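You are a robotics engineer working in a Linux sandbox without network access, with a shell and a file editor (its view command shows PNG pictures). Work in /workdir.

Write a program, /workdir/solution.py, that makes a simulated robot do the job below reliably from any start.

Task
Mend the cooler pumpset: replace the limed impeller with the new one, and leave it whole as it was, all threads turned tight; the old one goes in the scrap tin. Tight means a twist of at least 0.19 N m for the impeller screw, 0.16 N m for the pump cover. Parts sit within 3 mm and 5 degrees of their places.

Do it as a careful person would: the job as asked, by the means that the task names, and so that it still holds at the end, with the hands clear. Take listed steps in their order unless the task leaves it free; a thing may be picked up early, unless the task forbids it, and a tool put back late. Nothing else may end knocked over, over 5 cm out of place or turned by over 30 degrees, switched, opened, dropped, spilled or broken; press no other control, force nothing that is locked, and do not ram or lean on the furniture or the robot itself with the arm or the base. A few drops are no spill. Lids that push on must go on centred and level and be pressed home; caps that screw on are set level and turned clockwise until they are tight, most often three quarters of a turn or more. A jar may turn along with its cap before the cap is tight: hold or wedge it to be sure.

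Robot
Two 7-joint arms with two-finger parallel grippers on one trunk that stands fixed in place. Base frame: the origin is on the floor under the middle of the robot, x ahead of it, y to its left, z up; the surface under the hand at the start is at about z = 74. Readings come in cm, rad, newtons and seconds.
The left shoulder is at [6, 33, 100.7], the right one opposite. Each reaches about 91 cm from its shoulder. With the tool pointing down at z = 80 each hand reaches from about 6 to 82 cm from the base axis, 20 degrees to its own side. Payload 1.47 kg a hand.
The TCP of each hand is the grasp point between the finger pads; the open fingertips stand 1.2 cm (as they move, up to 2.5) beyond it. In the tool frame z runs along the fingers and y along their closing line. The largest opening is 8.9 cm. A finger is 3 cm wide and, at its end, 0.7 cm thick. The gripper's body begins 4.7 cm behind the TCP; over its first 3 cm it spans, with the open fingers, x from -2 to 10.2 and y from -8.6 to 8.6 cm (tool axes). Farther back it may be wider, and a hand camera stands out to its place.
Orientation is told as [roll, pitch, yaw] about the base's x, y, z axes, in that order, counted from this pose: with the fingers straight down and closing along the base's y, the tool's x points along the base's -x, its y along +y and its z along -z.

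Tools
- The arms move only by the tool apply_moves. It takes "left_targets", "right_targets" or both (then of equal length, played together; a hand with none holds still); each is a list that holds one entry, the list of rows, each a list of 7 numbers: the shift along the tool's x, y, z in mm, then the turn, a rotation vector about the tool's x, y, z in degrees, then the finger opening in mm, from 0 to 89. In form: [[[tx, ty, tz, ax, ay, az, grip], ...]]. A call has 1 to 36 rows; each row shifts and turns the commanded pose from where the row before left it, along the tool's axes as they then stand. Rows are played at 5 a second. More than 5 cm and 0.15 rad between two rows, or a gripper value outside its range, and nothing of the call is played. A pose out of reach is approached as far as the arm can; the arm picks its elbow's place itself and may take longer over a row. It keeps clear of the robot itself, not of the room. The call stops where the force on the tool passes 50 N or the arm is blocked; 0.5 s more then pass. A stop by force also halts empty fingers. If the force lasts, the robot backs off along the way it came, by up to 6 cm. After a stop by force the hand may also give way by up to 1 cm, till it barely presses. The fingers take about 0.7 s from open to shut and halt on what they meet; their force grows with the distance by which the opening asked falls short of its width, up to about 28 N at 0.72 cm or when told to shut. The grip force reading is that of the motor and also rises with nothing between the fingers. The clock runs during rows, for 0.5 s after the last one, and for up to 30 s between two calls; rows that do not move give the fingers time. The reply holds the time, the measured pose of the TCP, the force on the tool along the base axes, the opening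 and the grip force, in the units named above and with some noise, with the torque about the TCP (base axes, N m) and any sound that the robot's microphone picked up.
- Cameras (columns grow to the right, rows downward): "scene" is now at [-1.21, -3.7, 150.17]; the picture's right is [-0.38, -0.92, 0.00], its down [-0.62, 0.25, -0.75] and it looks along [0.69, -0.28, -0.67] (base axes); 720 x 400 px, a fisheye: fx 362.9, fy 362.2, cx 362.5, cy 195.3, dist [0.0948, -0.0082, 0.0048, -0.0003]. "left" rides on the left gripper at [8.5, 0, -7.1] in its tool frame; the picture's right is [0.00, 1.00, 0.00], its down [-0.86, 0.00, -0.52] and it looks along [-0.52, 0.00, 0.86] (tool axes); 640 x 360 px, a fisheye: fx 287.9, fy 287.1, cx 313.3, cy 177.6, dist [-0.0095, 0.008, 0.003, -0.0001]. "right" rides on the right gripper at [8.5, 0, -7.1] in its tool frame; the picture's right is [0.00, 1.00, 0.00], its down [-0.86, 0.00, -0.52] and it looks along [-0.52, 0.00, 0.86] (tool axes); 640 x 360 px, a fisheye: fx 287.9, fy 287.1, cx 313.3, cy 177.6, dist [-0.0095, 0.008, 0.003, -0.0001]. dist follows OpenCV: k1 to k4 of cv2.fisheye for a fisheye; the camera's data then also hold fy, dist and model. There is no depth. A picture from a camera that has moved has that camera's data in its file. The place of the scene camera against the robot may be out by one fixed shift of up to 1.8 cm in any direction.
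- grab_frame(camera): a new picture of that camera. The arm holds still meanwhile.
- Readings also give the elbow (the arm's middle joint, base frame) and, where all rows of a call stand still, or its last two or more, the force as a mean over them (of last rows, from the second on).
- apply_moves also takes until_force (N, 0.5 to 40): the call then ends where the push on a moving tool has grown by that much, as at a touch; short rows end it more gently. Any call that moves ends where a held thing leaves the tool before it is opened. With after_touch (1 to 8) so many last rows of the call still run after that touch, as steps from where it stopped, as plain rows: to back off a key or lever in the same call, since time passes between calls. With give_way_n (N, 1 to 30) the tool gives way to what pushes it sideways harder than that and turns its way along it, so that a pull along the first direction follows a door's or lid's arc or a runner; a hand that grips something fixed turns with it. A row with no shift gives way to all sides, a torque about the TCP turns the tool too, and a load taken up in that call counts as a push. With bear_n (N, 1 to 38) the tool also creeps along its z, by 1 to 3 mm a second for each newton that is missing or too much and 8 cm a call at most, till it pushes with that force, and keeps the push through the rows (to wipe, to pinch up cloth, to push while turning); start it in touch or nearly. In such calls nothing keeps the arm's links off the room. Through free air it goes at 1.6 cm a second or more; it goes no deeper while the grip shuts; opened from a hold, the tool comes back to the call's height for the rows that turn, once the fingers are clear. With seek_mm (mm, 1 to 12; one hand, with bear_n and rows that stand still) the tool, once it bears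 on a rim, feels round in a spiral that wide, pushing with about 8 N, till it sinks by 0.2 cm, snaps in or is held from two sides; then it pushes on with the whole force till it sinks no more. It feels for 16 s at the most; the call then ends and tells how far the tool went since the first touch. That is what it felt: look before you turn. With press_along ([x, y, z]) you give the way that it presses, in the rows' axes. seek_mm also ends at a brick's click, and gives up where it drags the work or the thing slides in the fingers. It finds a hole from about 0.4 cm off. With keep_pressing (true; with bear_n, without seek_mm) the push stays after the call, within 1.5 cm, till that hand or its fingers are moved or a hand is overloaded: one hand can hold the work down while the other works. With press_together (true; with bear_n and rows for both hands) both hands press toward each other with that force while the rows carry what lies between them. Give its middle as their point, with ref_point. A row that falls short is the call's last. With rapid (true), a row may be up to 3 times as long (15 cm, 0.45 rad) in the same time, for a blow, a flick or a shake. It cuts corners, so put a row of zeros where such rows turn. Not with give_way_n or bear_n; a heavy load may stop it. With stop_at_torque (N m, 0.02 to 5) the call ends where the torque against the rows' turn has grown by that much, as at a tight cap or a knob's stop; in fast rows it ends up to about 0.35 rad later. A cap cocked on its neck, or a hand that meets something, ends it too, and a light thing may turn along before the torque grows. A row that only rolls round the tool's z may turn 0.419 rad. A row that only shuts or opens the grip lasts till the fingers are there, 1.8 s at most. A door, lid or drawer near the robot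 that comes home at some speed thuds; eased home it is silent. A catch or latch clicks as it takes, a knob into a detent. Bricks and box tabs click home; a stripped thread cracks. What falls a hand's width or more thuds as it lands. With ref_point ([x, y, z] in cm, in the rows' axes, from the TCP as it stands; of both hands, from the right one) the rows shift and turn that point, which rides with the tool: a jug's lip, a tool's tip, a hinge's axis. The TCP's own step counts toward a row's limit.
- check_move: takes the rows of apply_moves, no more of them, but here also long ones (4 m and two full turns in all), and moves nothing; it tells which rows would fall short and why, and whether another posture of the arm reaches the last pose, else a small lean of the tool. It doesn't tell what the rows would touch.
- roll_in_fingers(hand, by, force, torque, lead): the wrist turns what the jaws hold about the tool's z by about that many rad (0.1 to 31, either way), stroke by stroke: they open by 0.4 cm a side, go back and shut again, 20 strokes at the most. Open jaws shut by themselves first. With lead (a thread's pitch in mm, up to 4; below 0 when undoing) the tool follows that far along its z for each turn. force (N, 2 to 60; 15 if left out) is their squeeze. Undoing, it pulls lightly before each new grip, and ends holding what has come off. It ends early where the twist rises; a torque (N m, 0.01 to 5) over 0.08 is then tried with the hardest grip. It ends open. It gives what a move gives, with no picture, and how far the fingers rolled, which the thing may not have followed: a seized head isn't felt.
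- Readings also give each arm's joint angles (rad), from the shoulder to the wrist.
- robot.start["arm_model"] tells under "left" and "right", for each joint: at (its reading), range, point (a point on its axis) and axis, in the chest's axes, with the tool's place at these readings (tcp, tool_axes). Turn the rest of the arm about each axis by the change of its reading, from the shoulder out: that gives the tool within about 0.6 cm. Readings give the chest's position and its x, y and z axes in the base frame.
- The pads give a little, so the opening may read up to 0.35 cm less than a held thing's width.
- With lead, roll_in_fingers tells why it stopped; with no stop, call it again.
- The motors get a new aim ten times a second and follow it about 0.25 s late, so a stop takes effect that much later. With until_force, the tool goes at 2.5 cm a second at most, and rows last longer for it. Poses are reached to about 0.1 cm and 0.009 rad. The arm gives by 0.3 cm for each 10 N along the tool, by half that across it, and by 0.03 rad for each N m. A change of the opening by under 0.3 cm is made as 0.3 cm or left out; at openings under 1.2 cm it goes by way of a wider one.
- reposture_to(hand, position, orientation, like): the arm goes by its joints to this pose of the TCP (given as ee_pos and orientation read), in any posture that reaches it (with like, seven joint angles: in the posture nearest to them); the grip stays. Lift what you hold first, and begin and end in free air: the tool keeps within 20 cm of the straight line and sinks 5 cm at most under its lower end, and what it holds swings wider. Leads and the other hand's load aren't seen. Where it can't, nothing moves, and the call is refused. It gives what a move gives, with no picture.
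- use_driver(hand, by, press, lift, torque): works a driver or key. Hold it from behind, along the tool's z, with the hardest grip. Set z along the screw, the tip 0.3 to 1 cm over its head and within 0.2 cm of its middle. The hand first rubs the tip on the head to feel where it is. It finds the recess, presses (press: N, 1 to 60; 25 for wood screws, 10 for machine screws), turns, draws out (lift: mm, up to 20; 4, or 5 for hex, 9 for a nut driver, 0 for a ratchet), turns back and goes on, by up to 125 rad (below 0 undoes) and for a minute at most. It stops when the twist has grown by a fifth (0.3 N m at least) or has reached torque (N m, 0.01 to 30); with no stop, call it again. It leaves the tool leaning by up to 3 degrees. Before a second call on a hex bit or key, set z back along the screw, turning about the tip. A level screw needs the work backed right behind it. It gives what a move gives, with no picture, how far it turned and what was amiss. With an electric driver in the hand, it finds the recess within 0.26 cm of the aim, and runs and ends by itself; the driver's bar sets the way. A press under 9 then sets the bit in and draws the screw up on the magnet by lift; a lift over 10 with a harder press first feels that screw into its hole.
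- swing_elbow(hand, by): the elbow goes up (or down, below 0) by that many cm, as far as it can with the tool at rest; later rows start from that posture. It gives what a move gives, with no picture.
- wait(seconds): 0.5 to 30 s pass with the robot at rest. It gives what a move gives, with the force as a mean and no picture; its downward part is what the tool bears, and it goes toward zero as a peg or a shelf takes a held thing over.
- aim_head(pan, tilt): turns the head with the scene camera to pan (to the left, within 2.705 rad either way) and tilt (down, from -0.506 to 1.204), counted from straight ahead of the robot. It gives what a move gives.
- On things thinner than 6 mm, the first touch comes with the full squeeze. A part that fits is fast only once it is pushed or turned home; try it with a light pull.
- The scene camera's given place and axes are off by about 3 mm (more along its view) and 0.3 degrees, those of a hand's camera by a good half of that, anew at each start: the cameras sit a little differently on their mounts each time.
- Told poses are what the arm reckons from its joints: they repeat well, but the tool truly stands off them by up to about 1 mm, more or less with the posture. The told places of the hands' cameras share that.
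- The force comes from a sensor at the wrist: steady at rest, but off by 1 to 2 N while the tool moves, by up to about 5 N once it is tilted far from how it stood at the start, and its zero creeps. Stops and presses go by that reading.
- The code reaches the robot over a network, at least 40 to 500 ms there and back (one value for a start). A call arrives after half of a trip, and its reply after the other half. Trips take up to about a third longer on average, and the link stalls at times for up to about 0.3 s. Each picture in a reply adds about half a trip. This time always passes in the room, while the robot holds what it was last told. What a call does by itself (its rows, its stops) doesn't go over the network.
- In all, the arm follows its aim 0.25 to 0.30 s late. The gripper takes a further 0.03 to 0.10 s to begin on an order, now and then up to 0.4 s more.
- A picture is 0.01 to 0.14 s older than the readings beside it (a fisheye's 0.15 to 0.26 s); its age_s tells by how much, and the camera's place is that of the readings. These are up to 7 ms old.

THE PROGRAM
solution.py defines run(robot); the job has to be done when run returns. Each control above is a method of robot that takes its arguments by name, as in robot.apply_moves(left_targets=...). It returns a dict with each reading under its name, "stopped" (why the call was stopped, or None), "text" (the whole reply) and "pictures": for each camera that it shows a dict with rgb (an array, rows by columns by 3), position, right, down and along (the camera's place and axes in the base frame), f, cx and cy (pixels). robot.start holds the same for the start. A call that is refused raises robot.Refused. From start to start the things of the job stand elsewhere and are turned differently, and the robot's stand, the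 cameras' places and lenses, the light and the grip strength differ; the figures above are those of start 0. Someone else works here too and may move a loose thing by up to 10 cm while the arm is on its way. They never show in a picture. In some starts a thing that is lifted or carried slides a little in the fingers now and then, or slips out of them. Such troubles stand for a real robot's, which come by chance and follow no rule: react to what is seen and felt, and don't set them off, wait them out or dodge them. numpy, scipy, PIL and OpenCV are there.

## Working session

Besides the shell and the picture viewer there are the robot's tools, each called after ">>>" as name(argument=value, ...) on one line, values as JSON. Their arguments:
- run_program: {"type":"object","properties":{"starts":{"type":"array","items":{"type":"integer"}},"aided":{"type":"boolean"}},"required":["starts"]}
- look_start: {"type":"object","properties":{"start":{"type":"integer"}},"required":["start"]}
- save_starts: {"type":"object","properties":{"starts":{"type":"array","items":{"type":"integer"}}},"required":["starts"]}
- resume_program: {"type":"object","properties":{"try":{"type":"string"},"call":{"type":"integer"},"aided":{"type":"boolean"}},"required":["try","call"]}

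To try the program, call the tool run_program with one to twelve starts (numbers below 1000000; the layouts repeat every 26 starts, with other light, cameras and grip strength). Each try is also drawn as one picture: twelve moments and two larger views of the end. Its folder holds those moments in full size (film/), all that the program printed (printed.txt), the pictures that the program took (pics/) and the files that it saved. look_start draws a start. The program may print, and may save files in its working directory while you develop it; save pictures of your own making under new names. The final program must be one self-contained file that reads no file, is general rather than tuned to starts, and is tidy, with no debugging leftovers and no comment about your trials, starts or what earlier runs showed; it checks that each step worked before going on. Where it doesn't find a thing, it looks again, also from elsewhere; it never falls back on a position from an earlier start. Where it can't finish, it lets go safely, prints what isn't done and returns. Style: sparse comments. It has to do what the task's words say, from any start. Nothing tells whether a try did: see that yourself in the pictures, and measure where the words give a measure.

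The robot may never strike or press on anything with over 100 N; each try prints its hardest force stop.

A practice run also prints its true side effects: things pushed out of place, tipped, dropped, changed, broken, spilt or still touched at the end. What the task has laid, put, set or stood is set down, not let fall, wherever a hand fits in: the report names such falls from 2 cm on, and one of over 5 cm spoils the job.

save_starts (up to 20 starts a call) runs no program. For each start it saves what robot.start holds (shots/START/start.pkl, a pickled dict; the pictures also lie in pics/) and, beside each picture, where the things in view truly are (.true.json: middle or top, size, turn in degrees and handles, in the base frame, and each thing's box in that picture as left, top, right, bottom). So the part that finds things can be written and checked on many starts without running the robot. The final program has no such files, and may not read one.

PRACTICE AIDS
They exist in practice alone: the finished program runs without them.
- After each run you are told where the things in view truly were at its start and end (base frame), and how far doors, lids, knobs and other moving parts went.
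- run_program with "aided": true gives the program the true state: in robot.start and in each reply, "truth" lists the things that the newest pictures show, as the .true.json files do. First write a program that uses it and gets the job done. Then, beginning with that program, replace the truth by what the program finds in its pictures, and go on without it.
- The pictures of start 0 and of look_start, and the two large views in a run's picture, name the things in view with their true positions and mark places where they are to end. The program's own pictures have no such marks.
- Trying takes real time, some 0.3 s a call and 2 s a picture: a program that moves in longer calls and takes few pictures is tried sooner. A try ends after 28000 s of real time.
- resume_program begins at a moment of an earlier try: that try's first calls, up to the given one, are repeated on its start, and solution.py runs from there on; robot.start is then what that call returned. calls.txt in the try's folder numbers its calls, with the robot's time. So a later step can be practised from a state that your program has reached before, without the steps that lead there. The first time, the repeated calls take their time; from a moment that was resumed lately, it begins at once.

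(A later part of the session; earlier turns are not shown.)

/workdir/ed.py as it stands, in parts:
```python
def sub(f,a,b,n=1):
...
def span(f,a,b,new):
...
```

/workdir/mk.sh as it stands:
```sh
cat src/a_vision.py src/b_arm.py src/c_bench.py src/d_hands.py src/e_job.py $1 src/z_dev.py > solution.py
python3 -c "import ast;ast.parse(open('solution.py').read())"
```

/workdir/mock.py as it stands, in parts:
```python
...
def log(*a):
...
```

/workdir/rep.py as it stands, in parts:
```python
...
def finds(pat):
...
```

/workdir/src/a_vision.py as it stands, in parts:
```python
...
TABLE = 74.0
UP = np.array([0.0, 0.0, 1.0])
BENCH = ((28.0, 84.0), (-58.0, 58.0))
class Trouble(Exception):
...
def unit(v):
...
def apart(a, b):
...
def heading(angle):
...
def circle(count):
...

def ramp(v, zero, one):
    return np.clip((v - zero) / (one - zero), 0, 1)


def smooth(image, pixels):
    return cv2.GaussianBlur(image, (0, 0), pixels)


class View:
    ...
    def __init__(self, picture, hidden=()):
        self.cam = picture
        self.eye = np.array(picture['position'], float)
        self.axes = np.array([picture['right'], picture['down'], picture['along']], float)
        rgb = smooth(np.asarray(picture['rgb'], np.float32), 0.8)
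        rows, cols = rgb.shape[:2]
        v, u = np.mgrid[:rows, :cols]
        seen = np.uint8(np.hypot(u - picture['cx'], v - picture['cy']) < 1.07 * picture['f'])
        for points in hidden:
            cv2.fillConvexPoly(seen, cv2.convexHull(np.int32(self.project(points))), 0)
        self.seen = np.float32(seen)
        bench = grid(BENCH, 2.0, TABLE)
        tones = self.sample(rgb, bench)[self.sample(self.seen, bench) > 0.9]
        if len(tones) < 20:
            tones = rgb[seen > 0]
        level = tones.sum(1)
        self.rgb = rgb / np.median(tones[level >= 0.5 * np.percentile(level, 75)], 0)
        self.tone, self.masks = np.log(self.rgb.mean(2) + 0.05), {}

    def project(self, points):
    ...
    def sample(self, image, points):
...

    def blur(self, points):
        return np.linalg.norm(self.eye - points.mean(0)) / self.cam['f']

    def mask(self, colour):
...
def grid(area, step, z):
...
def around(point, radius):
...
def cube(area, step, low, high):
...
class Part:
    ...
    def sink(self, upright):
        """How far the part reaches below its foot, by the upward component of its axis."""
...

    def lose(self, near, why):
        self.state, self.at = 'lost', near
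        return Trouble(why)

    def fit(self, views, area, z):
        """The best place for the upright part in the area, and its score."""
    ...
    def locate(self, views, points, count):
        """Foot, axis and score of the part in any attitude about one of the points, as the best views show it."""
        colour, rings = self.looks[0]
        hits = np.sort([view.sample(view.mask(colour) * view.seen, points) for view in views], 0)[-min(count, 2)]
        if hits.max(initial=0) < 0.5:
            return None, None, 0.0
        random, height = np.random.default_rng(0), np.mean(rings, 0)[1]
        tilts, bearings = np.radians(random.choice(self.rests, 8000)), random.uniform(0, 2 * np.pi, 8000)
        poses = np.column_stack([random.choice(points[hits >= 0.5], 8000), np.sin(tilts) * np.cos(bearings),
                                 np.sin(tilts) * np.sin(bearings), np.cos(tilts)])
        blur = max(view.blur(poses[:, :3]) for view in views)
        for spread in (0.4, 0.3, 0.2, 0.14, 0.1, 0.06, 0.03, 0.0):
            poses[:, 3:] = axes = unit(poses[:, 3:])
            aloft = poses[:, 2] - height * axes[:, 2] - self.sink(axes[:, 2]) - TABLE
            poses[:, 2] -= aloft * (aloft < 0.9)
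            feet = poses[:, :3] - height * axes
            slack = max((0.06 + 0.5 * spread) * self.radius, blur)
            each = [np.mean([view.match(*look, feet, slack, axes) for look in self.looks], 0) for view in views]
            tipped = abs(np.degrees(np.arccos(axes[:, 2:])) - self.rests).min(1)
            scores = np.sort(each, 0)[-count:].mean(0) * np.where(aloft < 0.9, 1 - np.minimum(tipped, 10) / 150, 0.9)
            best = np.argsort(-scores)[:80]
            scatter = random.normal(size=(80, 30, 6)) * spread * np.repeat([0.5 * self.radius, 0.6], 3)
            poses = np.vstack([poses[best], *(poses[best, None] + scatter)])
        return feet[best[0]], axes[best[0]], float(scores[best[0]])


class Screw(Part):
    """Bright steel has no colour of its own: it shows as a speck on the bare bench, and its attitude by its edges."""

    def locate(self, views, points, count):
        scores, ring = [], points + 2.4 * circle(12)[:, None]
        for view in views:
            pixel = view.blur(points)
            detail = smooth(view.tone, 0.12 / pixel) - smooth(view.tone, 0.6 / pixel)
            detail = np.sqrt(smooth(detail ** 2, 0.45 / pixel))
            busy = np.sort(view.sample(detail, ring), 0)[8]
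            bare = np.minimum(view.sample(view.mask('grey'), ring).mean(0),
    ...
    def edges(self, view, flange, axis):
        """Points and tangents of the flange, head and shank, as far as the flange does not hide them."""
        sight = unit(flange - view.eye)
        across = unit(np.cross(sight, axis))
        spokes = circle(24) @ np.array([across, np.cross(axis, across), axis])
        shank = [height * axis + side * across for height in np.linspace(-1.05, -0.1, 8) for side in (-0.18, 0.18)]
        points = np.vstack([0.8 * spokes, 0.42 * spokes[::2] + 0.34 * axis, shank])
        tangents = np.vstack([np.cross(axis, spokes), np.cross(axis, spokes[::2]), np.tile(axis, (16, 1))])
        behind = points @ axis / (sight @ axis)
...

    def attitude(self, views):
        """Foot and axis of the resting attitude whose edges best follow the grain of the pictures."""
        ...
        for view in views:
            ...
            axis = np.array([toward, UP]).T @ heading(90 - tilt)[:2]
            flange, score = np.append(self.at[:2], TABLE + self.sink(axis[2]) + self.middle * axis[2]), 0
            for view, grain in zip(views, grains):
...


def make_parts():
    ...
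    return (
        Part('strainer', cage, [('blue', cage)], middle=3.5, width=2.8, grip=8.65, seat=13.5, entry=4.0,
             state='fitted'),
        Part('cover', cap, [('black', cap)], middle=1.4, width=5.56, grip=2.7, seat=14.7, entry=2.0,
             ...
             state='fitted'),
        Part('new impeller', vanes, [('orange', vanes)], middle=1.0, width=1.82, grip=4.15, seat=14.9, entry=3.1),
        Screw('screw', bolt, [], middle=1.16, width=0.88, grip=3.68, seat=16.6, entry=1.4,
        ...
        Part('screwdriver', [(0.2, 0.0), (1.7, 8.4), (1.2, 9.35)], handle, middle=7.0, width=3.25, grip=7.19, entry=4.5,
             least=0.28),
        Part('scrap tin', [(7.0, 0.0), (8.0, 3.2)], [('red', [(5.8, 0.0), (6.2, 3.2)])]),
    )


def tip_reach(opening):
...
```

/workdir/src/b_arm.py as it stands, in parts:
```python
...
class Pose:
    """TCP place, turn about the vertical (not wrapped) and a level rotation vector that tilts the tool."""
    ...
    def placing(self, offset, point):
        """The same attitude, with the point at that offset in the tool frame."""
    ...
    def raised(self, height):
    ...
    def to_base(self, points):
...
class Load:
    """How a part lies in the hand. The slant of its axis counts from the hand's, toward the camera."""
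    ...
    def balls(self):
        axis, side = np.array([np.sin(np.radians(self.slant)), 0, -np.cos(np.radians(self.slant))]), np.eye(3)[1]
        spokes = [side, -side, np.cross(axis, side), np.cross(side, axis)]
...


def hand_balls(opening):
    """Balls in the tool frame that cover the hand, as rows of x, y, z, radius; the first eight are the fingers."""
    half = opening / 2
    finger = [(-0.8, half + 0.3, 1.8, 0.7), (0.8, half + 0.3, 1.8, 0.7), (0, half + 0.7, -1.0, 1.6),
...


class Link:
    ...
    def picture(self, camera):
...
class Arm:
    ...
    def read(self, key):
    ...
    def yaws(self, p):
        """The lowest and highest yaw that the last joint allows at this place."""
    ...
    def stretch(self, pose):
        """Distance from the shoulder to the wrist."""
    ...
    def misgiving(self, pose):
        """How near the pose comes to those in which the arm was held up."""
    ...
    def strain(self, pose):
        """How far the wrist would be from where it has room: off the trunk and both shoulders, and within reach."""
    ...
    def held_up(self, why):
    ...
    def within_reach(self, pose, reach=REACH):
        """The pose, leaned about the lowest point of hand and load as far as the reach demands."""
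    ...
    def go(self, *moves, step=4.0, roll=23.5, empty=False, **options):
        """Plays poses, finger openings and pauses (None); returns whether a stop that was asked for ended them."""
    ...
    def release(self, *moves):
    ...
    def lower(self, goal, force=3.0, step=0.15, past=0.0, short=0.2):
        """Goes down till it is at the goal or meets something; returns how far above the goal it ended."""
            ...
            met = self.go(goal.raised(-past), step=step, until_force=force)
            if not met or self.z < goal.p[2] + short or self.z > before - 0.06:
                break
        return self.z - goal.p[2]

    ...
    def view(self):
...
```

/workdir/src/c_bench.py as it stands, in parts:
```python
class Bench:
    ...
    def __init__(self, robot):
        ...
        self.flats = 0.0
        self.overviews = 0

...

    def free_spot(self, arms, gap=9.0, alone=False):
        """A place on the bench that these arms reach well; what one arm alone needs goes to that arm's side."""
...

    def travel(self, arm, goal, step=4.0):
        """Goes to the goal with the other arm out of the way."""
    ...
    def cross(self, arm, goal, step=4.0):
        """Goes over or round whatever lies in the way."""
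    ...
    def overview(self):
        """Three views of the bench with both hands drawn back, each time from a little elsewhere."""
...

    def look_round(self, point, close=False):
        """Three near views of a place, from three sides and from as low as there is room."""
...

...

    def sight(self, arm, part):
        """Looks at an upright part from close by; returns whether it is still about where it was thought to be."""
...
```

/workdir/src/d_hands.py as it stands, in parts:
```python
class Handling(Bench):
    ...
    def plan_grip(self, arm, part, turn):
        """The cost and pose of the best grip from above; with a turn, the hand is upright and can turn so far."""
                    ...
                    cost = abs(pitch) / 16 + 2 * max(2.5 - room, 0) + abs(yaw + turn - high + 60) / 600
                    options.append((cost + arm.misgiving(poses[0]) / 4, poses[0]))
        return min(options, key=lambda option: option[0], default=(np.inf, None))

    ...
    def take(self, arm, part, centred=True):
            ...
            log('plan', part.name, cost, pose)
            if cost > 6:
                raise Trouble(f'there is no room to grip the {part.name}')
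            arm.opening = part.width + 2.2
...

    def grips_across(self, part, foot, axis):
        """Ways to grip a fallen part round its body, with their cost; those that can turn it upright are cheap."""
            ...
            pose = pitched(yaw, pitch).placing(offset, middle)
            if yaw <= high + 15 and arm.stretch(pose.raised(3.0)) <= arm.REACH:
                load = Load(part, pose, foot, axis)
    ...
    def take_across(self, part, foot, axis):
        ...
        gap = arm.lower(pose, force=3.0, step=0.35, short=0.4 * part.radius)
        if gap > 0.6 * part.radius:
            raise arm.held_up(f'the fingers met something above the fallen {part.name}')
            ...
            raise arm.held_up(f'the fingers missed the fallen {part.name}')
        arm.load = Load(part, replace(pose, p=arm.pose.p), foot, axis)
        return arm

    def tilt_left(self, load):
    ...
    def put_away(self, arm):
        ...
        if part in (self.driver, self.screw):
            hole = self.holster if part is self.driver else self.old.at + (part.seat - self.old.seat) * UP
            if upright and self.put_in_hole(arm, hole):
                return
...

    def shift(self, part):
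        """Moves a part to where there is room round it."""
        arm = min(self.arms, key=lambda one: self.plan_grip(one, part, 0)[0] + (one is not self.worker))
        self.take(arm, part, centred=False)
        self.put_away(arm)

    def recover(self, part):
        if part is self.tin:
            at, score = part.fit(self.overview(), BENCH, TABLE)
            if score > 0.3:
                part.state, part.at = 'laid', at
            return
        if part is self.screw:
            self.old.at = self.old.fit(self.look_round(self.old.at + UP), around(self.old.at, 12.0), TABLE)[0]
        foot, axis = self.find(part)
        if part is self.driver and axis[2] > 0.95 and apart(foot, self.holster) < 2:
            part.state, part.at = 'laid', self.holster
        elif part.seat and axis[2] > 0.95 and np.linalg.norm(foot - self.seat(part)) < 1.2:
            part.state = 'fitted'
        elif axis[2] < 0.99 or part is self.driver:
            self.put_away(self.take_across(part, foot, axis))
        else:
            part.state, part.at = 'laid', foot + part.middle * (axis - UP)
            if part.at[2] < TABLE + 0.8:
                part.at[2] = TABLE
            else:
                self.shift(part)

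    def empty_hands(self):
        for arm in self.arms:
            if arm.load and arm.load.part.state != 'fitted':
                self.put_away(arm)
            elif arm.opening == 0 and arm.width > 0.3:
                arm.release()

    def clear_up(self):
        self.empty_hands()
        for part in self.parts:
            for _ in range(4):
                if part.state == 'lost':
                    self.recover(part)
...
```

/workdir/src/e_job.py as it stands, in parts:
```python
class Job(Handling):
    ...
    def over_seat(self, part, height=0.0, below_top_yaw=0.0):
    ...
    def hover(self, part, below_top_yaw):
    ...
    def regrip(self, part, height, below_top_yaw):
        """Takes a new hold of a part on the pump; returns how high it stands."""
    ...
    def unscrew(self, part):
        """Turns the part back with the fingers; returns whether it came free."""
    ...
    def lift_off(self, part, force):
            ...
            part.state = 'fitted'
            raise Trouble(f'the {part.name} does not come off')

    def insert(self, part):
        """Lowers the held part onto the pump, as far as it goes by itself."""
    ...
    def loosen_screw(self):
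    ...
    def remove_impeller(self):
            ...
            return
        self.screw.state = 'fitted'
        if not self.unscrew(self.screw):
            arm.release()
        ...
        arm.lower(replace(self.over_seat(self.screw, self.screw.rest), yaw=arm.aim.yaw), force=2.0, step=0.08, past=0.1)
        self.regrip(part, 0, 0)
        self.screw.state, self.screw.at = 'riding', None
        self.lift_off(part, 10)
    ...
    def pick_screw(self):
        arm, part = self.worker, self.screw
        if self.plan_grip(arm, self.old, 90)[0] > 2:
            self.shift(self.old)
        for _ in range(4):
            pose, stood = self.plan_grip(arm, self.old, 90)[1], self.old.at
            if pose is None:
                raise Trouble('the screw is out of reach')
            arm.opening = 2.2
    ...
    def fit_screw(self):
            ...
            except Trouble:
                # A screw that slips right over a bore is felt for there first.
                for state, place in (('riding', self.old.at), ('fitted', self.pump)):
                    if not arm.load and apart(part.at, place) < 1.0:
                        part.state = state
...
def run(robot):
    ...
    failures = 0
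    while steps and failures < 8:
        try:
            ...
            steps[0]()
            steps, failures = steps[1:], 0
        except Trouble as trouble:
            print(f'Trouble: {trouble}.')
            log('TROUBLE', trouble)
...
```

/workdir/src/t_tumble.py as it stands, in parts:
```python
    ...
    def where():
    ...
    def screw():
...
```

```bash
cd /workdir; cat > /tmp/e1.py <<'EOF'
from ed import *
A,B,C,D,E='a_vision.py','b_arm.py','c_bench.py','d_hands.py','e_job.py'
# ---- vision
sub(A,'''def smooth(image, pixels):''','''def beyond_corner(a, b):
    return np.where((a > 0) & (b > 0), np.hypot(a, b), np.maximum(a, b))


def smooth(image, pixels):''')
sub(A,'''        seen = np.uint8(np.hypot(u - picture['cx'], v - picture['cy']) < 1.07 * picture['f'])
        for points in hidden:
            cv2.fillConvexPoly(seen, cv2.convexHull(np.int32(self.project(points))), 0)
        self.seen = np.float32(seen)
''','''        self.seen = np.float32(np.hypot(u - picture['cx'], v - picture['cy']) < 1.07 * picture['f'])
        self.seen = self.without(hidden)
''')
sub(A,'''    def blur(self, points):''','''    def without(self, hulls):
        seen = self.seen.copy()
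        for points in hulls:
            cv2.fillConvexPoly(seen, cv2.convexHull(np.int32(self.project(points))), 0)
        return seen

    def subtract(self, earlier, hulls):
        """Keeps only what has changed since an earlier view from the same place, outside the hulls."""
        ground = grid(around(self.eye, 40), 4.0, TABLE)
        ground = ground[self.sample(self.seen, ground) > 0.9]
        warp = cv2.findHomography(earlier.project(ground), self.project(ground))[0]
        old, new = np.log(cv2.warpPerspective(earlier.rgb, warp, self.seen.shape[::-1]) + 0.05), np.log(self.rgb + 0.05)
        change = new - np.clip(new, cv2.erode(old, None), cv2.dilate(old, None))
        change *= cv2.erode(self.without(hulls), np.ones((9, 9)), borderValue=0)[..., None]
        self.tone = change.mean(2)
        self.masks = {'grey': self.seen, 'beige': self.mask('beige') * ramp(smooth(abs(change).max(2), 1.5), 0.02, 0.06)}
        return self

    def blur(self, points):''')
sub(A,'''    def lose(self, near, why):''','''    def hull(self, foot, axis=UP):
        return np.vstack([foot + height * axis + radius * spokes(axis, 12) for radius, height in self.outline])

    def lose(self, near, why):''')
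sub(A,'''def ramp(v, zero, one):''','''def spokes(axis, count):
    across = unit(np.cross(axis, [0.6, 0.7, 0.01]))
    return circle(count) @ np.array([across, np.cross(axis, across), axis])


def ramp(v, zero, one):''')
sub(A,'''        across = unit(np.cross(sight, axis))
        spokes = circle(24) @ np.array([across, np.cross(axis, across), axis])
''','''        across, ring = unit(np.cross(sight, axis)), spokes(axis, 24)
''')
sub(A,'''0.8 * spokes, 0.42 * spokes[::2]''','''0.8 * ring, 0.42 * ring[::2]''')
sub(A,'''np.cross(axis, spokes), np.cross(axis, spokes[::2])''','''np.cross(axis, ring), np.cross(axis, ring[::2])''')
sub(A,'''        if hits.max(initial=0) < 0.5:
            return None, None, 0.0
''','''        if hits.max(initial=0) < 0.25:
            return None, None, 0.0
''')
sub(A,'''random.choice(points[hits >= 0.5], 8000)''','''random.choice(points[hits >= hits.max() / 2], 8000)''')
sub(A,'''np.append(self.at[:2], TABLE + self.sink(axis[2]) + self.middle * axis[2]), 0''','''self.at + (self.sink(axis[2]) + self.middle * axis[2] - self.LYING) * UP, 0''')
sub(A,'''its attitude by its edges."""
''','''its attitude by its edges."""
    LYING = 0.6  # about how high its middle is above what it lies on
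''')
sub(A,'''seat=13.5, entry=4.0,
             state='fitted')''','''seat=13.5, entry=4.0,
             least=0.38, state='fitted')''')
sub(A,'''width=1.82, grip=4.15, seat=14.9, entry=3.1),''','''width=1.82, grip=4.15, seat=14.9, entry=3.1,
             least=0.3),''')
sub(A,'least=0.28','least=0.2')
# ---- arm
span(B,'''        axis, side = np.array([np.sin(np.radians(self.slant))''','''

def hand_balls''','''        points = self.part.hull(self.foot, np.array([np.sin(np.radians(self.slant)), 0, -np.cos(np.radians(self.slant))]))
        return np.column_stack([points, np.zeros(len(points))])
''')
sub(B,'''            if not met or self.z < goal.p[2] + short or self.z > before - 0.06:
''','''            pressed = np.linalg.norm(self.read('force')) > force + 3.0
            if not met or pressed or self.z < goal.p[2] + short or self.z > before - 0.06:
''')
# ---- bench
span(C,'''        self.overviews = 0''','''    def free_spot''','''        self.overviews, self.records, self.finds = 0, [], []

    def seat(self, part):
        return self.pump + part.seat * UP

    @property
    def turn(self):
        """How the pump's board is turned, by where the screwdriver's block stands."""
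        return np.exp(1j * np.angle(complex(*(self.holster - self.pump)[:2]) / (4 - 27j)))

    def obstacles(self, but=None):
        """Upright boxes with round corners, as rows of x, y, half length, half width, radius, bottom and top."""
        pump = [(0, 0, 0, 4.2, 0, 8.3), (0, 0, 0, 3.8, 0, 13.5), (0, 0, 0, 3.2, 0, 14.7), (0, 0, 0, 2.5, 0, 18.2)]
        spout, board = (-5.2j, 0, 1.0, 0.8, 10.5, 12.5), (0, 5.5, 8.5, 0, 0, 1.8)
        block, card = (4 - 24j, 2.0, 5.0, 0, 0, 5.0), (30 + 24j, 0, 16.0, 7.0, 0, 27.0)
        origin, turn, things = complex(*self.pump[:2]), self.turn, []
        for at, *size in [*pump, spout, board, block, card]:
            things.append(((origin + turn * at).real, (origin + turn * at).imag, *size))
        for part in self.parts:
            maybe_on = part.state == 'lost' and part.seat and (part.at is None or apart(part.at, self.pump) < 8)
            foot = self.seat(part) if part.state == 'fitted' or maybe_on else part.at
            if part is self.tin:
                things += [(*wall[:2], 0, 0, 1.8, 0, part.height) for wall in foot + 6.2 * circle(12)]
            elif part is not but and (maybe_on or part.state in ('laid', 'fitted')):
                things.append((*foot[:2], 0, 0, part.radius, 0, foot[2] + part.height - TABLE))
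        return np.array(things) + [0, 0, 0, 0, 0, TABLE, TABLE]

    def level_gaps(self, points, things):
        away = (points[..., None, :2] - things[:, :2]) @ [1, 1j] / self.turn
        return beyond_corner(abs(away.real) - things[:, 2], abs(away.imag) - things[:, 3]) - things[:, 4]

    def gaps(self, spots):
        return self.level_gaps(spots, self.obstacles()).min(-1)

    def ground(self, spots, below):
        """The height of the highest top under each spot, of those below the given height."""
        things = self.obstacles()
        return np.where((self.level_gaps(spots, things) < 0) & (things[:, 6] < below), things[:, 6], TABLE).max(-1)

    def clearance(self, points, but=None):
        things, z = self.obstacles(but), points[..., 2:]
        return beyond_corner(self.level_gaps(points, things), np.maximum(things[:, 5] - z, z - things[:, 6])).min(-1)

    def room(self, pose, opening, but=None, shifts=np.zeros(3)):
        """The least gap between the hand and anything else, there and on the way down; the bench stops no finger."""
        balls = hand_balls(opening)
        shifts = np.reshape(shifts, (-1, 3))
        shifts = np.vstack([shifts, *(shifts[[0, -1]] + height * UP for height in (3, 6, 9))])
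        centres = pose.to_base(balls[:, :3]) + shifts[:, None]
        gaps = self.clearance(centres, but)
        gaps[:, 8:] = np.minimum(gaps[:, 8:], centres[:, 8:, 2] - TABLE)
        return float((gaps - balls[:, 3]).min())

    def clear_height(self, arm, pose, things):
        """The least height of the TCP, at this place and attitude, that keeps hand and load well clear."""
        balls = hand_balls(max(arm.opening, arm.width))
        if arm.load:
            balls = np.vstack([balls, arm.load.balls()])
        centres, wide = pose.to_base(balls[:, :3]), balls[:, 3:]
        tops = np.where(self.level_gaps(centres, things) < wide + 2.8, things[:, 6] + 2.8, TABLE + 4.5).max(1)
        return pose.p[2] + float(np.max(tops + wide[:, 0] - centres[:, 2]))

''')
span(C,'''    def look_round''','''    def sight''','''    def watch(self):
        """Four views of the pump's surroundings, always from the same places."""
        views = {}
        for arm in sorted(self.arms, key=lambda one: one.parked):
            for yaw in (205 * arm.side, 285 * arm.side):
                arm.opening = 8.9
                self.travel(arm, arm.within_reach(Pose(self.pump + 27 * UP - 8 * heading(yaw), yaw)))
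                views[yaw] = arm.view()
        return [views[yaw] for yaw in sorted(views)]

    def laid_hulls(self):
        return [part.hull(part.at) for part in self.parts if part.state == 'laid' and part is not self.tin]

    def record(self):
        """Pictures to compare with, should the screw or the limed impeller fall: neither has a telling colour."""
        self.records = self.records or [(view, self.laid_hulls()) for view in self.watch()]

    def changes(self):
        known = self.laid_hulls() + [self.cover.hull(self.seat(self.cover))]
        return [view.subtract(earlier, known + hulls) for view, (earlier, hulls) in zip(self.watch(), self.records)]

    def look_round(self, point, close=False):
        """Three near views of a place, from three sides and from as low as there is room."""
        arm = min(self.arms, key=lambda one: abs(apart(one.shoulder, point) - 55) + 8 * one.parked - one.side * point[1] / 2)
        low, high = arm.yaws(point)
        arm.opening, views = 1.2 if close else 8.9, []
        for side in sorted(np.linspace(low + 20, high - 80, 3), reverse=arm.aim.yaw > low + 120):
            options = []
            for height, yaw in product(np.arange(3.5 if close else 10, 28, 2), side + np.array([0, 18, -18, 35, -35])):
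                beyond = 3.2 if close else 3.5 - 0.7 * height
                pose = arm.within_reach(Pose(point + height * UP + beyond * heading(yaw), yaw))
                crowding = 10 * max(2.5 - self.room(pose, arm.opening), 0) + arm.strain(pose)
                options.append((height + crowding + abs(yaw - side) / 20, pose))
            self.travel(arm, min(options, key=lambda option: option[0])[1])
            views.append(arm.view())
        return views

    def hiding_places(self, part):
        area, step = ((25.0, 86.0), (-54.0, 54.0)), 0.35 * part.radius
        if part is self.screw:
            points = grid(area, step, TABLE)
            points[:, 2] = self.ground(points, TABLE + 2) + part.LYING
            points = points[self.clearance(points) > -0.3]
            return points[sum(np.linalg.norm(points - at, axis=1) < 1.0 for at in self.finds) + 0 * points[:, 0] < 3]
        points = np.vstack([cube(area, step, TABLE, TABLE + 8), cube(around(self.pump, 7), step, TABLE + 8, TABLE + 24),
                            cube(around(self.holster, 3), step, TABLE + 8, TABLE + 12)])
        return points[np.hypot(points[:, 0] - 6, abs(points[:, 1]) - 33) < 84]

    def search(self, part):
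        """Foot and axis of a lost part: by what has changed, by near views, and by views of the whole bench."""
        points = self.hiding_places(part)
        if part in (self.old, self.screw) and self.records and (part.at is None or self.gaps(part.at) < 10):
            foot, axis, score = part.locate(self.changes(), points, 2 if part is self.old else 3)
            log('find', part.name, 'changes', foot, axis, score)
            if score >= part.least:
                part.at = foot + part.middle * axis
                if self.gaps(part.at) < 4 or part is self.screw:
                    return foot, axis
        for attempt in range(10):
            guess, least = part.at, part.least
            if guess is None:
                foot, axis, score = part.locate(self.overview(), points, 2 if attempt < 5 else 1)
                least /= 2
            else:
                gaps = np.linalg.norm((points - guess)[:, :2], axis=1)
                foot, axis, score = part.locate(self.look_round(guess), points[gaps < 16], 3)
                if score < least:
                    points = points[gaps > 6]
            log('find', part.name, guess, foot, axis, score)
            part.at = foot + part.middle * axis if score >= least else None
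            if guess is not None and part.at is not None and np.linalg.norm(part.at - guess) < 4:
                return foot, axis
        self.finds = []
        raise Trouble(f'the {part.name} is not to be found')

    def find(self, part):
        foot, axis = self.search(part)
        if part is not self.screw:
            return foot, axis
        self.finds.append(part.at)
        return part.attitude(self.look_round(part.at, close=True))

''')
# ---- hands
sub(D,'''                    options.append((cost + arm.misgiving(poses[0]) / 4, poses[0]))
''','''                    if room > 0:
                        options.append((cost + arm.misgiving(poses[0]) / 4, poses[0]))
''')
sub(D,'''            if cost > 6:
''','''            if pose is None:
''')
span(D,'''            if yaw <= high + 15 and''','''        if gap > 0.6 * part.radius:''','''            if yaw > high + 15 or arm.stretch(pose.raised(4.0)) > arm.REACH:
                continue
            load, room = Load(part, pose, foot, axis), self.room(pose, 2 * part.radius + 2.0, part)
            rights = self.rights(arm, load)
            if room > -0.1 and (rights or part is not self.screw):
                cost = self.tilt_left(load) / 15 if rights else 5 + self.tilt_left(load) / 30 + 5 * load.skew
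                yield cost + 4 * max(1.5 - room, 0) + arm.strain(pose) / 2 + abs(pitch) / 40 + 0.5 * arm.parked, arm, pose

    def come_down(self, arm, pose, part, least):
        """Goes down beside a fallen part, by feel wherever the room is small; returns how far above the pose it ends."""
        heights = least + np.arange(0, 22, 2)
        height = next((one for one in heights if self.room(pose.raised(one), arm.opening, part) > 2.5), heights[-1])
        self.travel(arm, pose.raised(height))
        return arm.lower(pose, force=3.0, step=0.4, short=0.4 * part.radius)

    def shoves(self, part, foot, axis):
        """Ways to push a part into the open with the shut fingertips: cost, arm, first pose and stroke."""
        body, middle = part.hull(foot, axis), foot + part.middle * axis
        floor, top = max(body[:, 2].min(), self.ground(middle, middle[2])), body[:, 2].max()
        snug = min(self.clearance(body, part).min(), 0.0) - 0.3
        tilts = np.vstack([np.zeros(3), 14 * circle(6), 28 * circle(10)])
        for way, length, aside, rise in product(circle(16), (3, 7, 12), (0, 0.9, -0.9), (0.9, 2.5)):
            behind = np.max((middle - body) @ way) + 1.3 + 0.35 * (top - floor - rise)
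            tip = np.append(middle[:2], floor + rise) - behind * way + aside * np.cross(UP, way)
            lane, end = np.linspace(0, (length + 1) * way, 6), middle + length * way
            if (tip[2] > top - 0.4 or self.clearance(body + lane[:, None], part).min() < snug
                    or self.clearance(tip + lane + UP, part).min() < 1.0):
                continue
            gain = min(self.gaps(end), 8) + min(apart(end, self.pump), 16) / 4 - abs(end[0] - 54) / 6 - length / 8
            across = np.degrees(np.arctan2(way[1], way[0])) + 90
            for arm, half_turn, tilt in product(self.arms, (0, 180), tilts):
                low, high = arm.yaws(tip)
                pose = Pose(tip, low + (across + half_turn - low) % 360, tilt).placing(tip_reach(0) * UP, tip)
                ends = [pose.raised(4.0), replace(pose, p=pose.p + lane[-1]).raised(4.0)]
                if pose.yaw < high and max(map(arm.stretch, ends)) <= arm.REACH:
                    room = self.room(pose, 0.0, part, lane)
                    if room > 0.2:
                        cost = 4 * max(1.2 - room, 0) + np.linalg.norm(tilt) / 25 + abs(aside) + rise / 2
                        yield cost + max(map(arm.strain, ends)) + 0.5 * arm.parked - gain, arm, pose, lane[-1]

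    def shove(self, part, foot, axis):
        """Pushes a part out of a tight place; this also tips a screw over that stands on its head."""
        part.state, part.at = 'lost', foot + part.middle * axis
        _, arm, pose, stroke = min(self.shoves(part, foot, axis), key=lambda way: way[0], default=[None] * 4)
        log('shove', part.name, np.degrees(np.arccos(axis[2])), _, pose, stroke)
        if arm is None:
            loose = [one for one in (self.strainer, self.cover, self.old, self.new) if one.state == 'laid']
            for other in sorted(loose, key=lambda one: apart(one.at, part.at))[:1]:
                if apart(other.at, part.at) < 12 and any(self.plan_grip(one, other, 0)[1] for one in self.arms):
                    return self.shift(other)
            raise Trouble(f'there is no room to get at the {part.name}')
        arm.opening = 0.0
        if self.come_down(arm, pose, part, part.hull(foot, axis)[:, 2].max() - pose.p[2] + 5.0) > 0.5:
            raise arm.held_up(f'the fingers met something beside the {part.name}')
        start = arm.aim.raised(max(arm.z - pose.p[2], 0))
        arm.go(replace(start, p=start.p + stroke), step=0.5, until_force=8)
        arm.mishaps.append(pose)
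        part.at = part.at + (arm.aim.p - start.p) * [1, 1, 0] - unit(stroke)
        arm.go(replace(arm.aim, p=arm.aim.p - 0.4 * unit(stroke)), arm.within_reach(arm.aim.raised(4.0)), step=1.0)

    def take_across(self, arm, pose, part, foot, axis):
        arm.opening = min(2 * part.radius + 2.0, 8.9)
        gap = self.come_down(arm, pose, part, part.radius + 3.5)
''')
sub(D,'''        arm.load = Load(part, replace(pose, p=arm.pose.p), foot, axis)
        return arm
''','''        arm.load = Load(part, replace(pose, p=arm.pose.p), foot, axis)
''')
span(D,'''    def shift(self, part):''',None,'''    def shift(self, part):
        """Moves an upright part to where there is room round it."""
        arm = min(self.arms, key=lambda one: self.plan_grip(one, part, 0)[0] + (one is not self.worker))
        if self.plan_grip(arm, part, 0)[0] > 8:
            self.shove(part, part.at, UP)
            self.retrieve(part)
        else:
            self.take(arm, part, centred=False)
            self.put_away(arm)

    def recover(self, part):
        """Takes a lost part one move nearer to standing in a known place."""
        if part is self.tin:
            at, score = part.fit(self.overview(), BENCH, TABLE)
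            if score > 0.3:
                part.state, part.at = 'laid', at
            return
        foot, axis = self.find(part)
        off_seat = np.linalg.norm(foot + part.height / 2 * (axis - UP) - self.seat(part))
        if part is self.driver and axis[2] > 0.95 and apart(foot, self.holster) < 2:
            part.state, part.at = 'laid', self.holster
        elif part.seat and abs(axis[2]) > 0.9 and off_seat < 1.3:
            part.state = 'fitted'
        elif axis[2] < 0.99 or part is self.driver:
            grips = self.grips_across(part, foot, axis)
            cost, arm, pose = min(grips, key=lambda grip: grip[0], default=(np.inf, None, None))
            log('across', part.name, np.degrees(np.arccos(axis[2])), cost, pose, pose and Load(part, pose, foot, axis).slant, pose and Load(part, pose, foot, axis).skew)
            if cost > 16:
                return self.shove(part, foot, axis)
            self.take_across(arm, pose, part, foot, axis)
            self.put_away(arm)
        else:
            part.state, part.at = 'laid', foot + part.middle * (axis - UP)
            if part.at[2] < TABLE + 0.8:
                part.at[2] = TABLE
            else:
                self.shift(part)

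    def retrieve(self, part):
        for _ in range(5):
            if part.state == 'lost':
                self.recover(part)
        if part.state == 'lost':
            raise Trouble(f'the {part.name} does not come upright')

    def empty_hands(self):
        for arm in self.arms:
            if arm.load and arm.load.part.state != 'fitted':
                self.put_away(arm)
            elif arm.opening == 0 and arm.width > 0.3:
                arm.release()

    def clear_up(self):
        self.empty_hands()
        for part in self.parts:
            if part is not self.screw:
                self.retrieve(part)
''')
sub(D,'''            hole = self.holster if part is self.driver else self.old.at + (part.seat - self.old.seat) * UP
''','''            hole = self.holster if part is self.driver else self.old.at + (part.seat - self.old.seat) * UP
''')
# ---- job
sub(E,'''            raise Trouble(f'the {part.name} does not come off')
''','''            raise Trouble(f'the {part.name} does not come off')
        self.put_away(arm)
''')
span(E,'''        self.screw.state = 'fitted'
        if not self.unscrew''','''        self.regrip(part, 0, 0)
        self.screw.state, self.screw.at''','''        self.record()
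        if self.screw.state == 'lost':
            self.hover(part, 0)
        elif self.unscrew(self.screw):
            arm.lower(replace(self.over_seat(self.screw, self.screw.rest), yaw=arm.aim.yaw), force=2.0, step=0.08, past=0.1)
        else:
            arm.release()
            self.loosen_screw()
            raise Trouble('the screw was still too tight for the fingers')
''')
sub(E,'''        arm, part = self.worker, self.screw
        if part.state == 'fitted':
''','''        arm, part = self.worker, self.screw
        if part.state == 'lost':
            self.old.at = self.old.fit(self.look_round(self.old.at + UP), around(self.old.at, 12.0), TABLE)[0]
            self.retrieve(part)
        if part.state == 'fitted':
''')
sub(E,'apart(part.at, place) < 1.0','apart(part.at, place) < 4.0')
sub(E,'''A screw that slips right over a bore''','''A screw that slips over a bore''')
sub(E,'''            steps, failures = steps[1:], 0
''','''            steps, failures = steps[1:], 0
            job.left.mishaps, job.right.mishaps = [], []
''')
sub(E,'failures < 8','failures < 10')
EOF
python3 /tmp/e1.py && sh mk.sh && cat mock.py mock2.py
```

```text
import pickle,json,sys,io,contextlib
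src=''.join(open('src/'+f).read() for f in ['a_vision.py','b_arm.py','c_bench.py','d_hands.py','e_job.py'])
exec(src)
VERB=len(sys.argv)>1
def log(*a):
    if VERB: print('  >>',*a)
np.set_printoptions(precision=2,suppress=True)
class Refused(Exception): pass
class Mock:
    Refused=Refused
    def __init__(s,d):
        s.d=d; s.t=0; s.p={};s.R={};s.yaw={};s.w={}; s.worst=0; s.j7=0; s.n=0; s.pics=0
        for h in('left','right'):
            s.p[h]=np.array(d[h+'_ee_pos']); s.R[h]=Rotation.from_euler('xyz',d[h+'_orientation']).as_matrix()*[-1,1,-1]; s.yaw[h]=0; s.w[h]=8.88
        s.start=s.rep(); s.start['pictures']=d['pictures']; s.want=0
    def j(s,h):
        sd=1 if h=='left' else -1
        az=np.degrees(np.arctan2(s.p[h][1]-33*sd,s.p[h][0]-6))
        return np.radians(sd*(s.yaw[h]-az))-np.pi
    def rep(s):
        r={'stopped':None,'text':'','clock':s.t}
        for h in('left','right'):
            r[h+'_ee_pos']=list(s.p[h]); r[h+'_orientation']=list(Rotation.from_matrix(s.R[h]*[-1,1,-1]).as_euler('xyz')); r[h+'_grip_width']=s.w[h]
            r[h+'_joint angles']=[0,(np.hypot(s.p[h][0]-6,abs(s.p[h][1])-33)-47)/20,0,0,0,0,s.j(h)]; r[h+'_torque']=[0,0,0.4]; r[h+'_force']=[0,0,0]
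        return r
    def apply_moves(s,**kw):
        s.n+=1
        for h in('left','right'):
            if h+'_targets' not in kw: continue
            rows=kw[h+'_targets'][0]; assert 1<=len(rows)<=36
            for r in rows:
                a=np.radians(r[3:6]); lim=0.419 if np.hypot(*a[:2])<1e-6 and np.linalg.norm(r[:3])<3 else 0.15
                assert np.linalg.norm(r[:3])<=50 and np.linalg.norm(a)<=lim and 0<=r[6]<=89,r
                s.p[h]=s.p[h]+s.R[h]@np.array(r[:3])/10; s.R[h]=s.R[h]@Rotation.from_rotvec(a).as_matrix()
                y=np.degrees(np.arctan2(-s.R[h][0,1],s.R[h][1,1])); s.yaw[h]=y+360*round((s.yaw[h]-y)/360)
                s.w[h]=r[6]/10 if r[6]>0 else 0.31
                arm=getattr(JOB,h); z=s.R[h][:,2]; b=arm.shoulder-(s.p[h]-24.7*z)
                s.worst=max(s.worst,np.linalg.norm(b-7.6*unit(b-z*(b@z)))); s.j7=max(s.j7,abs(s.j(h)))
            if VERB: print(h[0],len(rows),s.p[h],round(s.yaw[h]),'tilt %.1f'%np.degrees(np.arccos(-s.R[h][2,2].clip(-1,1))),round(s.w[h],2),{k:v for k,v in kw.items() if 'targets' not in k})
        s.t+=0.2*len(rows)+0.8
        r=s.rep()
        return r
    def reposture_to(s,hand,position,orientation,like):
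        s.p[hand]=np.array(position); s.R[hand]=Rotation.from_euler('xyz',orientation).as_matrix()*[-1,1,-1]; y=np.degrees(orientation[2]); sd=1 if hand=='left' else -1; w=np.degrees(np.arctan2(position[1]-33*sd,position[0]-6))+sd*np.degrees(like[6]+np.pi); s.yaw[hand]=y+360*round((w-y)/360); s.t+=3; return s.rep()
    def aim_head(s,**k): return s.rep()
    def grab_frame(s,camera): s.pics+=1; return {'pictures':s.d['pictures']}
    def use_driver(s,**k): s.t+=25; return dict(s.rep(),turned=k['by'],stopped='the twist has grown' if k['by']>0 else None)
Arm.holds=lambda s,w:True
Arm.check_load=lambda s:None
View.__init__=lambda *a:None
View.mask=lambda *a:None
View.sample=lambda s,m,p:-np.real(np.exp(1j*np.linspace(0,2*np.pi,72,endpoint=False))**4)[None]
def fit(self,views,area,z):
    if self.at is not None: return self.at.copy(),0.9
    return np.array([*TR[self.name][:2],z]),0.9
Part.fit=fit
Job.is_free=lambda s,p: p is not s.strainer
_ft=Job.feel_top
def ft(s,p):
    try: _ft(s,p)
    except Trouble: p.state='fitted'
    return 0.0
Job.feel_top=ft
Job.pinch=lambda s,a,p:(a.go(p,0.0),0.0)[1]
_st=Job.stroke
def st(s,p,a,**o):
    t,_=_st(s,p,a,**o); return t,(a==140 or p is s.screw)
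Job.stroke=st
_fs=Job.free_spot
def fs(s,*a,**k):
    p=_fs(s,*a,**k); s.spots.append((int(p[0]),int(p[1]))); return p
Job.free_spot=fs
ji=Job.__init__
def init(self,r):
    global JOB; JOB=self; ji(self,r); self.spots=[]
Job.__init__=init
for s in ([int(sys.argv[1])] if VERB else range(26)):
    d=pickle.load(open(f'shots/{s}/start.pkl','rb'))
    T={}
    for c in ['scene','left','right']:
        for t in json.load(open(f'shots/{s}/pics/000_{c}.true.json'))['things']: T[t['name']]=t
    c=np.array(T['pump strainer']['centre'])
    TR={'strainer':c,'new impeller':T['new impeller']['centre'],'screwdriver':c+[4,-27,0],'scrap tin':T['kpump scrap']['top']}
    M=Mock(d)
    try: run(M); e=''
    except Trouble as t: e=t
    print(s,np.int32(TR['new impeller'][:2]),JOB.spots,'t %.0f calls %d pics %d stretch %.2f j7 %.2f'%(M.t,M.n,M.pics,M.worst,M.j7),e)
# exercises the recovery planners on made-up poses
import sys,time
sys.argv=sys.argv[:1]
src=open('mock.py').read().split("for s in ([int")[0]
exec(src)
rng=np.random.default_rng(1)
for s in (0,4,17):
    d=pickle.load(open(f'shots/{s}/start.pkl','rb')); T={}
    for c in ['scene','left','right']:
        for t in json.load(open(f'shots/{s}/pics/000_{c}.true.json'))['things']: T[t['name']]=t
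    c=np.array(T['pump strainer']['centre'])
    TR={'strainer':c,'new impeller':T['new impeller']['centre'],'screwdriver':c+[4,-27,0],'scrap tin':T['kpump scrap']['top']}
    for name,tilts in (('screw',(61,133,180)),('cover',(90,125,180)),('strainer',(90,142)),('driver',(97,)),('old',(110,180))):
      for tilt in tilts:
        M=Mock(d); job=Job(M); job.survey(); part=getattr(job,name)
        job.old.state,job.old.at='laid',job.free_spot(job.arms)
        while True:
            p=np.array([rng.uniform(35,75),rng.uniform(-45,40),74])
            if job.gaps(p[None])[0]>part.radius: break
        axis=np.sin(np.radians(tilt))*heading(rng.uniform(0,360))+np.cos(np.radians(tilt))*UP
        foot=p+part.sink(axis[2])*UP; part.state,part.at='lost',foot+part.middle*axis
        t0=time.time(); out=''
        try:
            job.look_round(part.at,close=part is job.screw); t1=time.time()-t0
            cost,arm,pose=min(job.grips_across(part,foot,axis),key=lambda g:g[0])
            arm.opening=3.0; job.travel(arm,pose.raised(4)); arm.go(pose,0.0); arm.load=L=Load(part,pose,foot,axis)
            out='cost %.1f slant %d skew %.1f %s rights %s'%(cost,L.slant,L.skew,arm.name,job.rights(arm,L))
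            job.put_away(arm); out+=' -> %s strain %.1f'%(arm.aim.p.round(),arm.strain(arm.aim))
        except Trouble as t: out+=' TROUBLE %s'%t
        print(s,name,tilt,p[:2].round(),out,'%.1fs %.1fs'%(t1,time.time()-t0))
```

>>> save_starts(starts=[345,350,359,360])

```text
shots/345: start.pkl, pics/000_scene.true.json, pics/000_right.true.json, pics/000_left.true.json
shots/350: start.pkl, pics/000_scene.true.json, pics/000_right.true.json, pics/000_left.true.json
shots/359: start.pkl, pics/000_scene.true.json, pics/000_right.true.json, pics/000_left.true.json
shots/360: start.pkl, pics/000_scene.true.json, pics/000_right.true.json, pics/000_left.true.json
```

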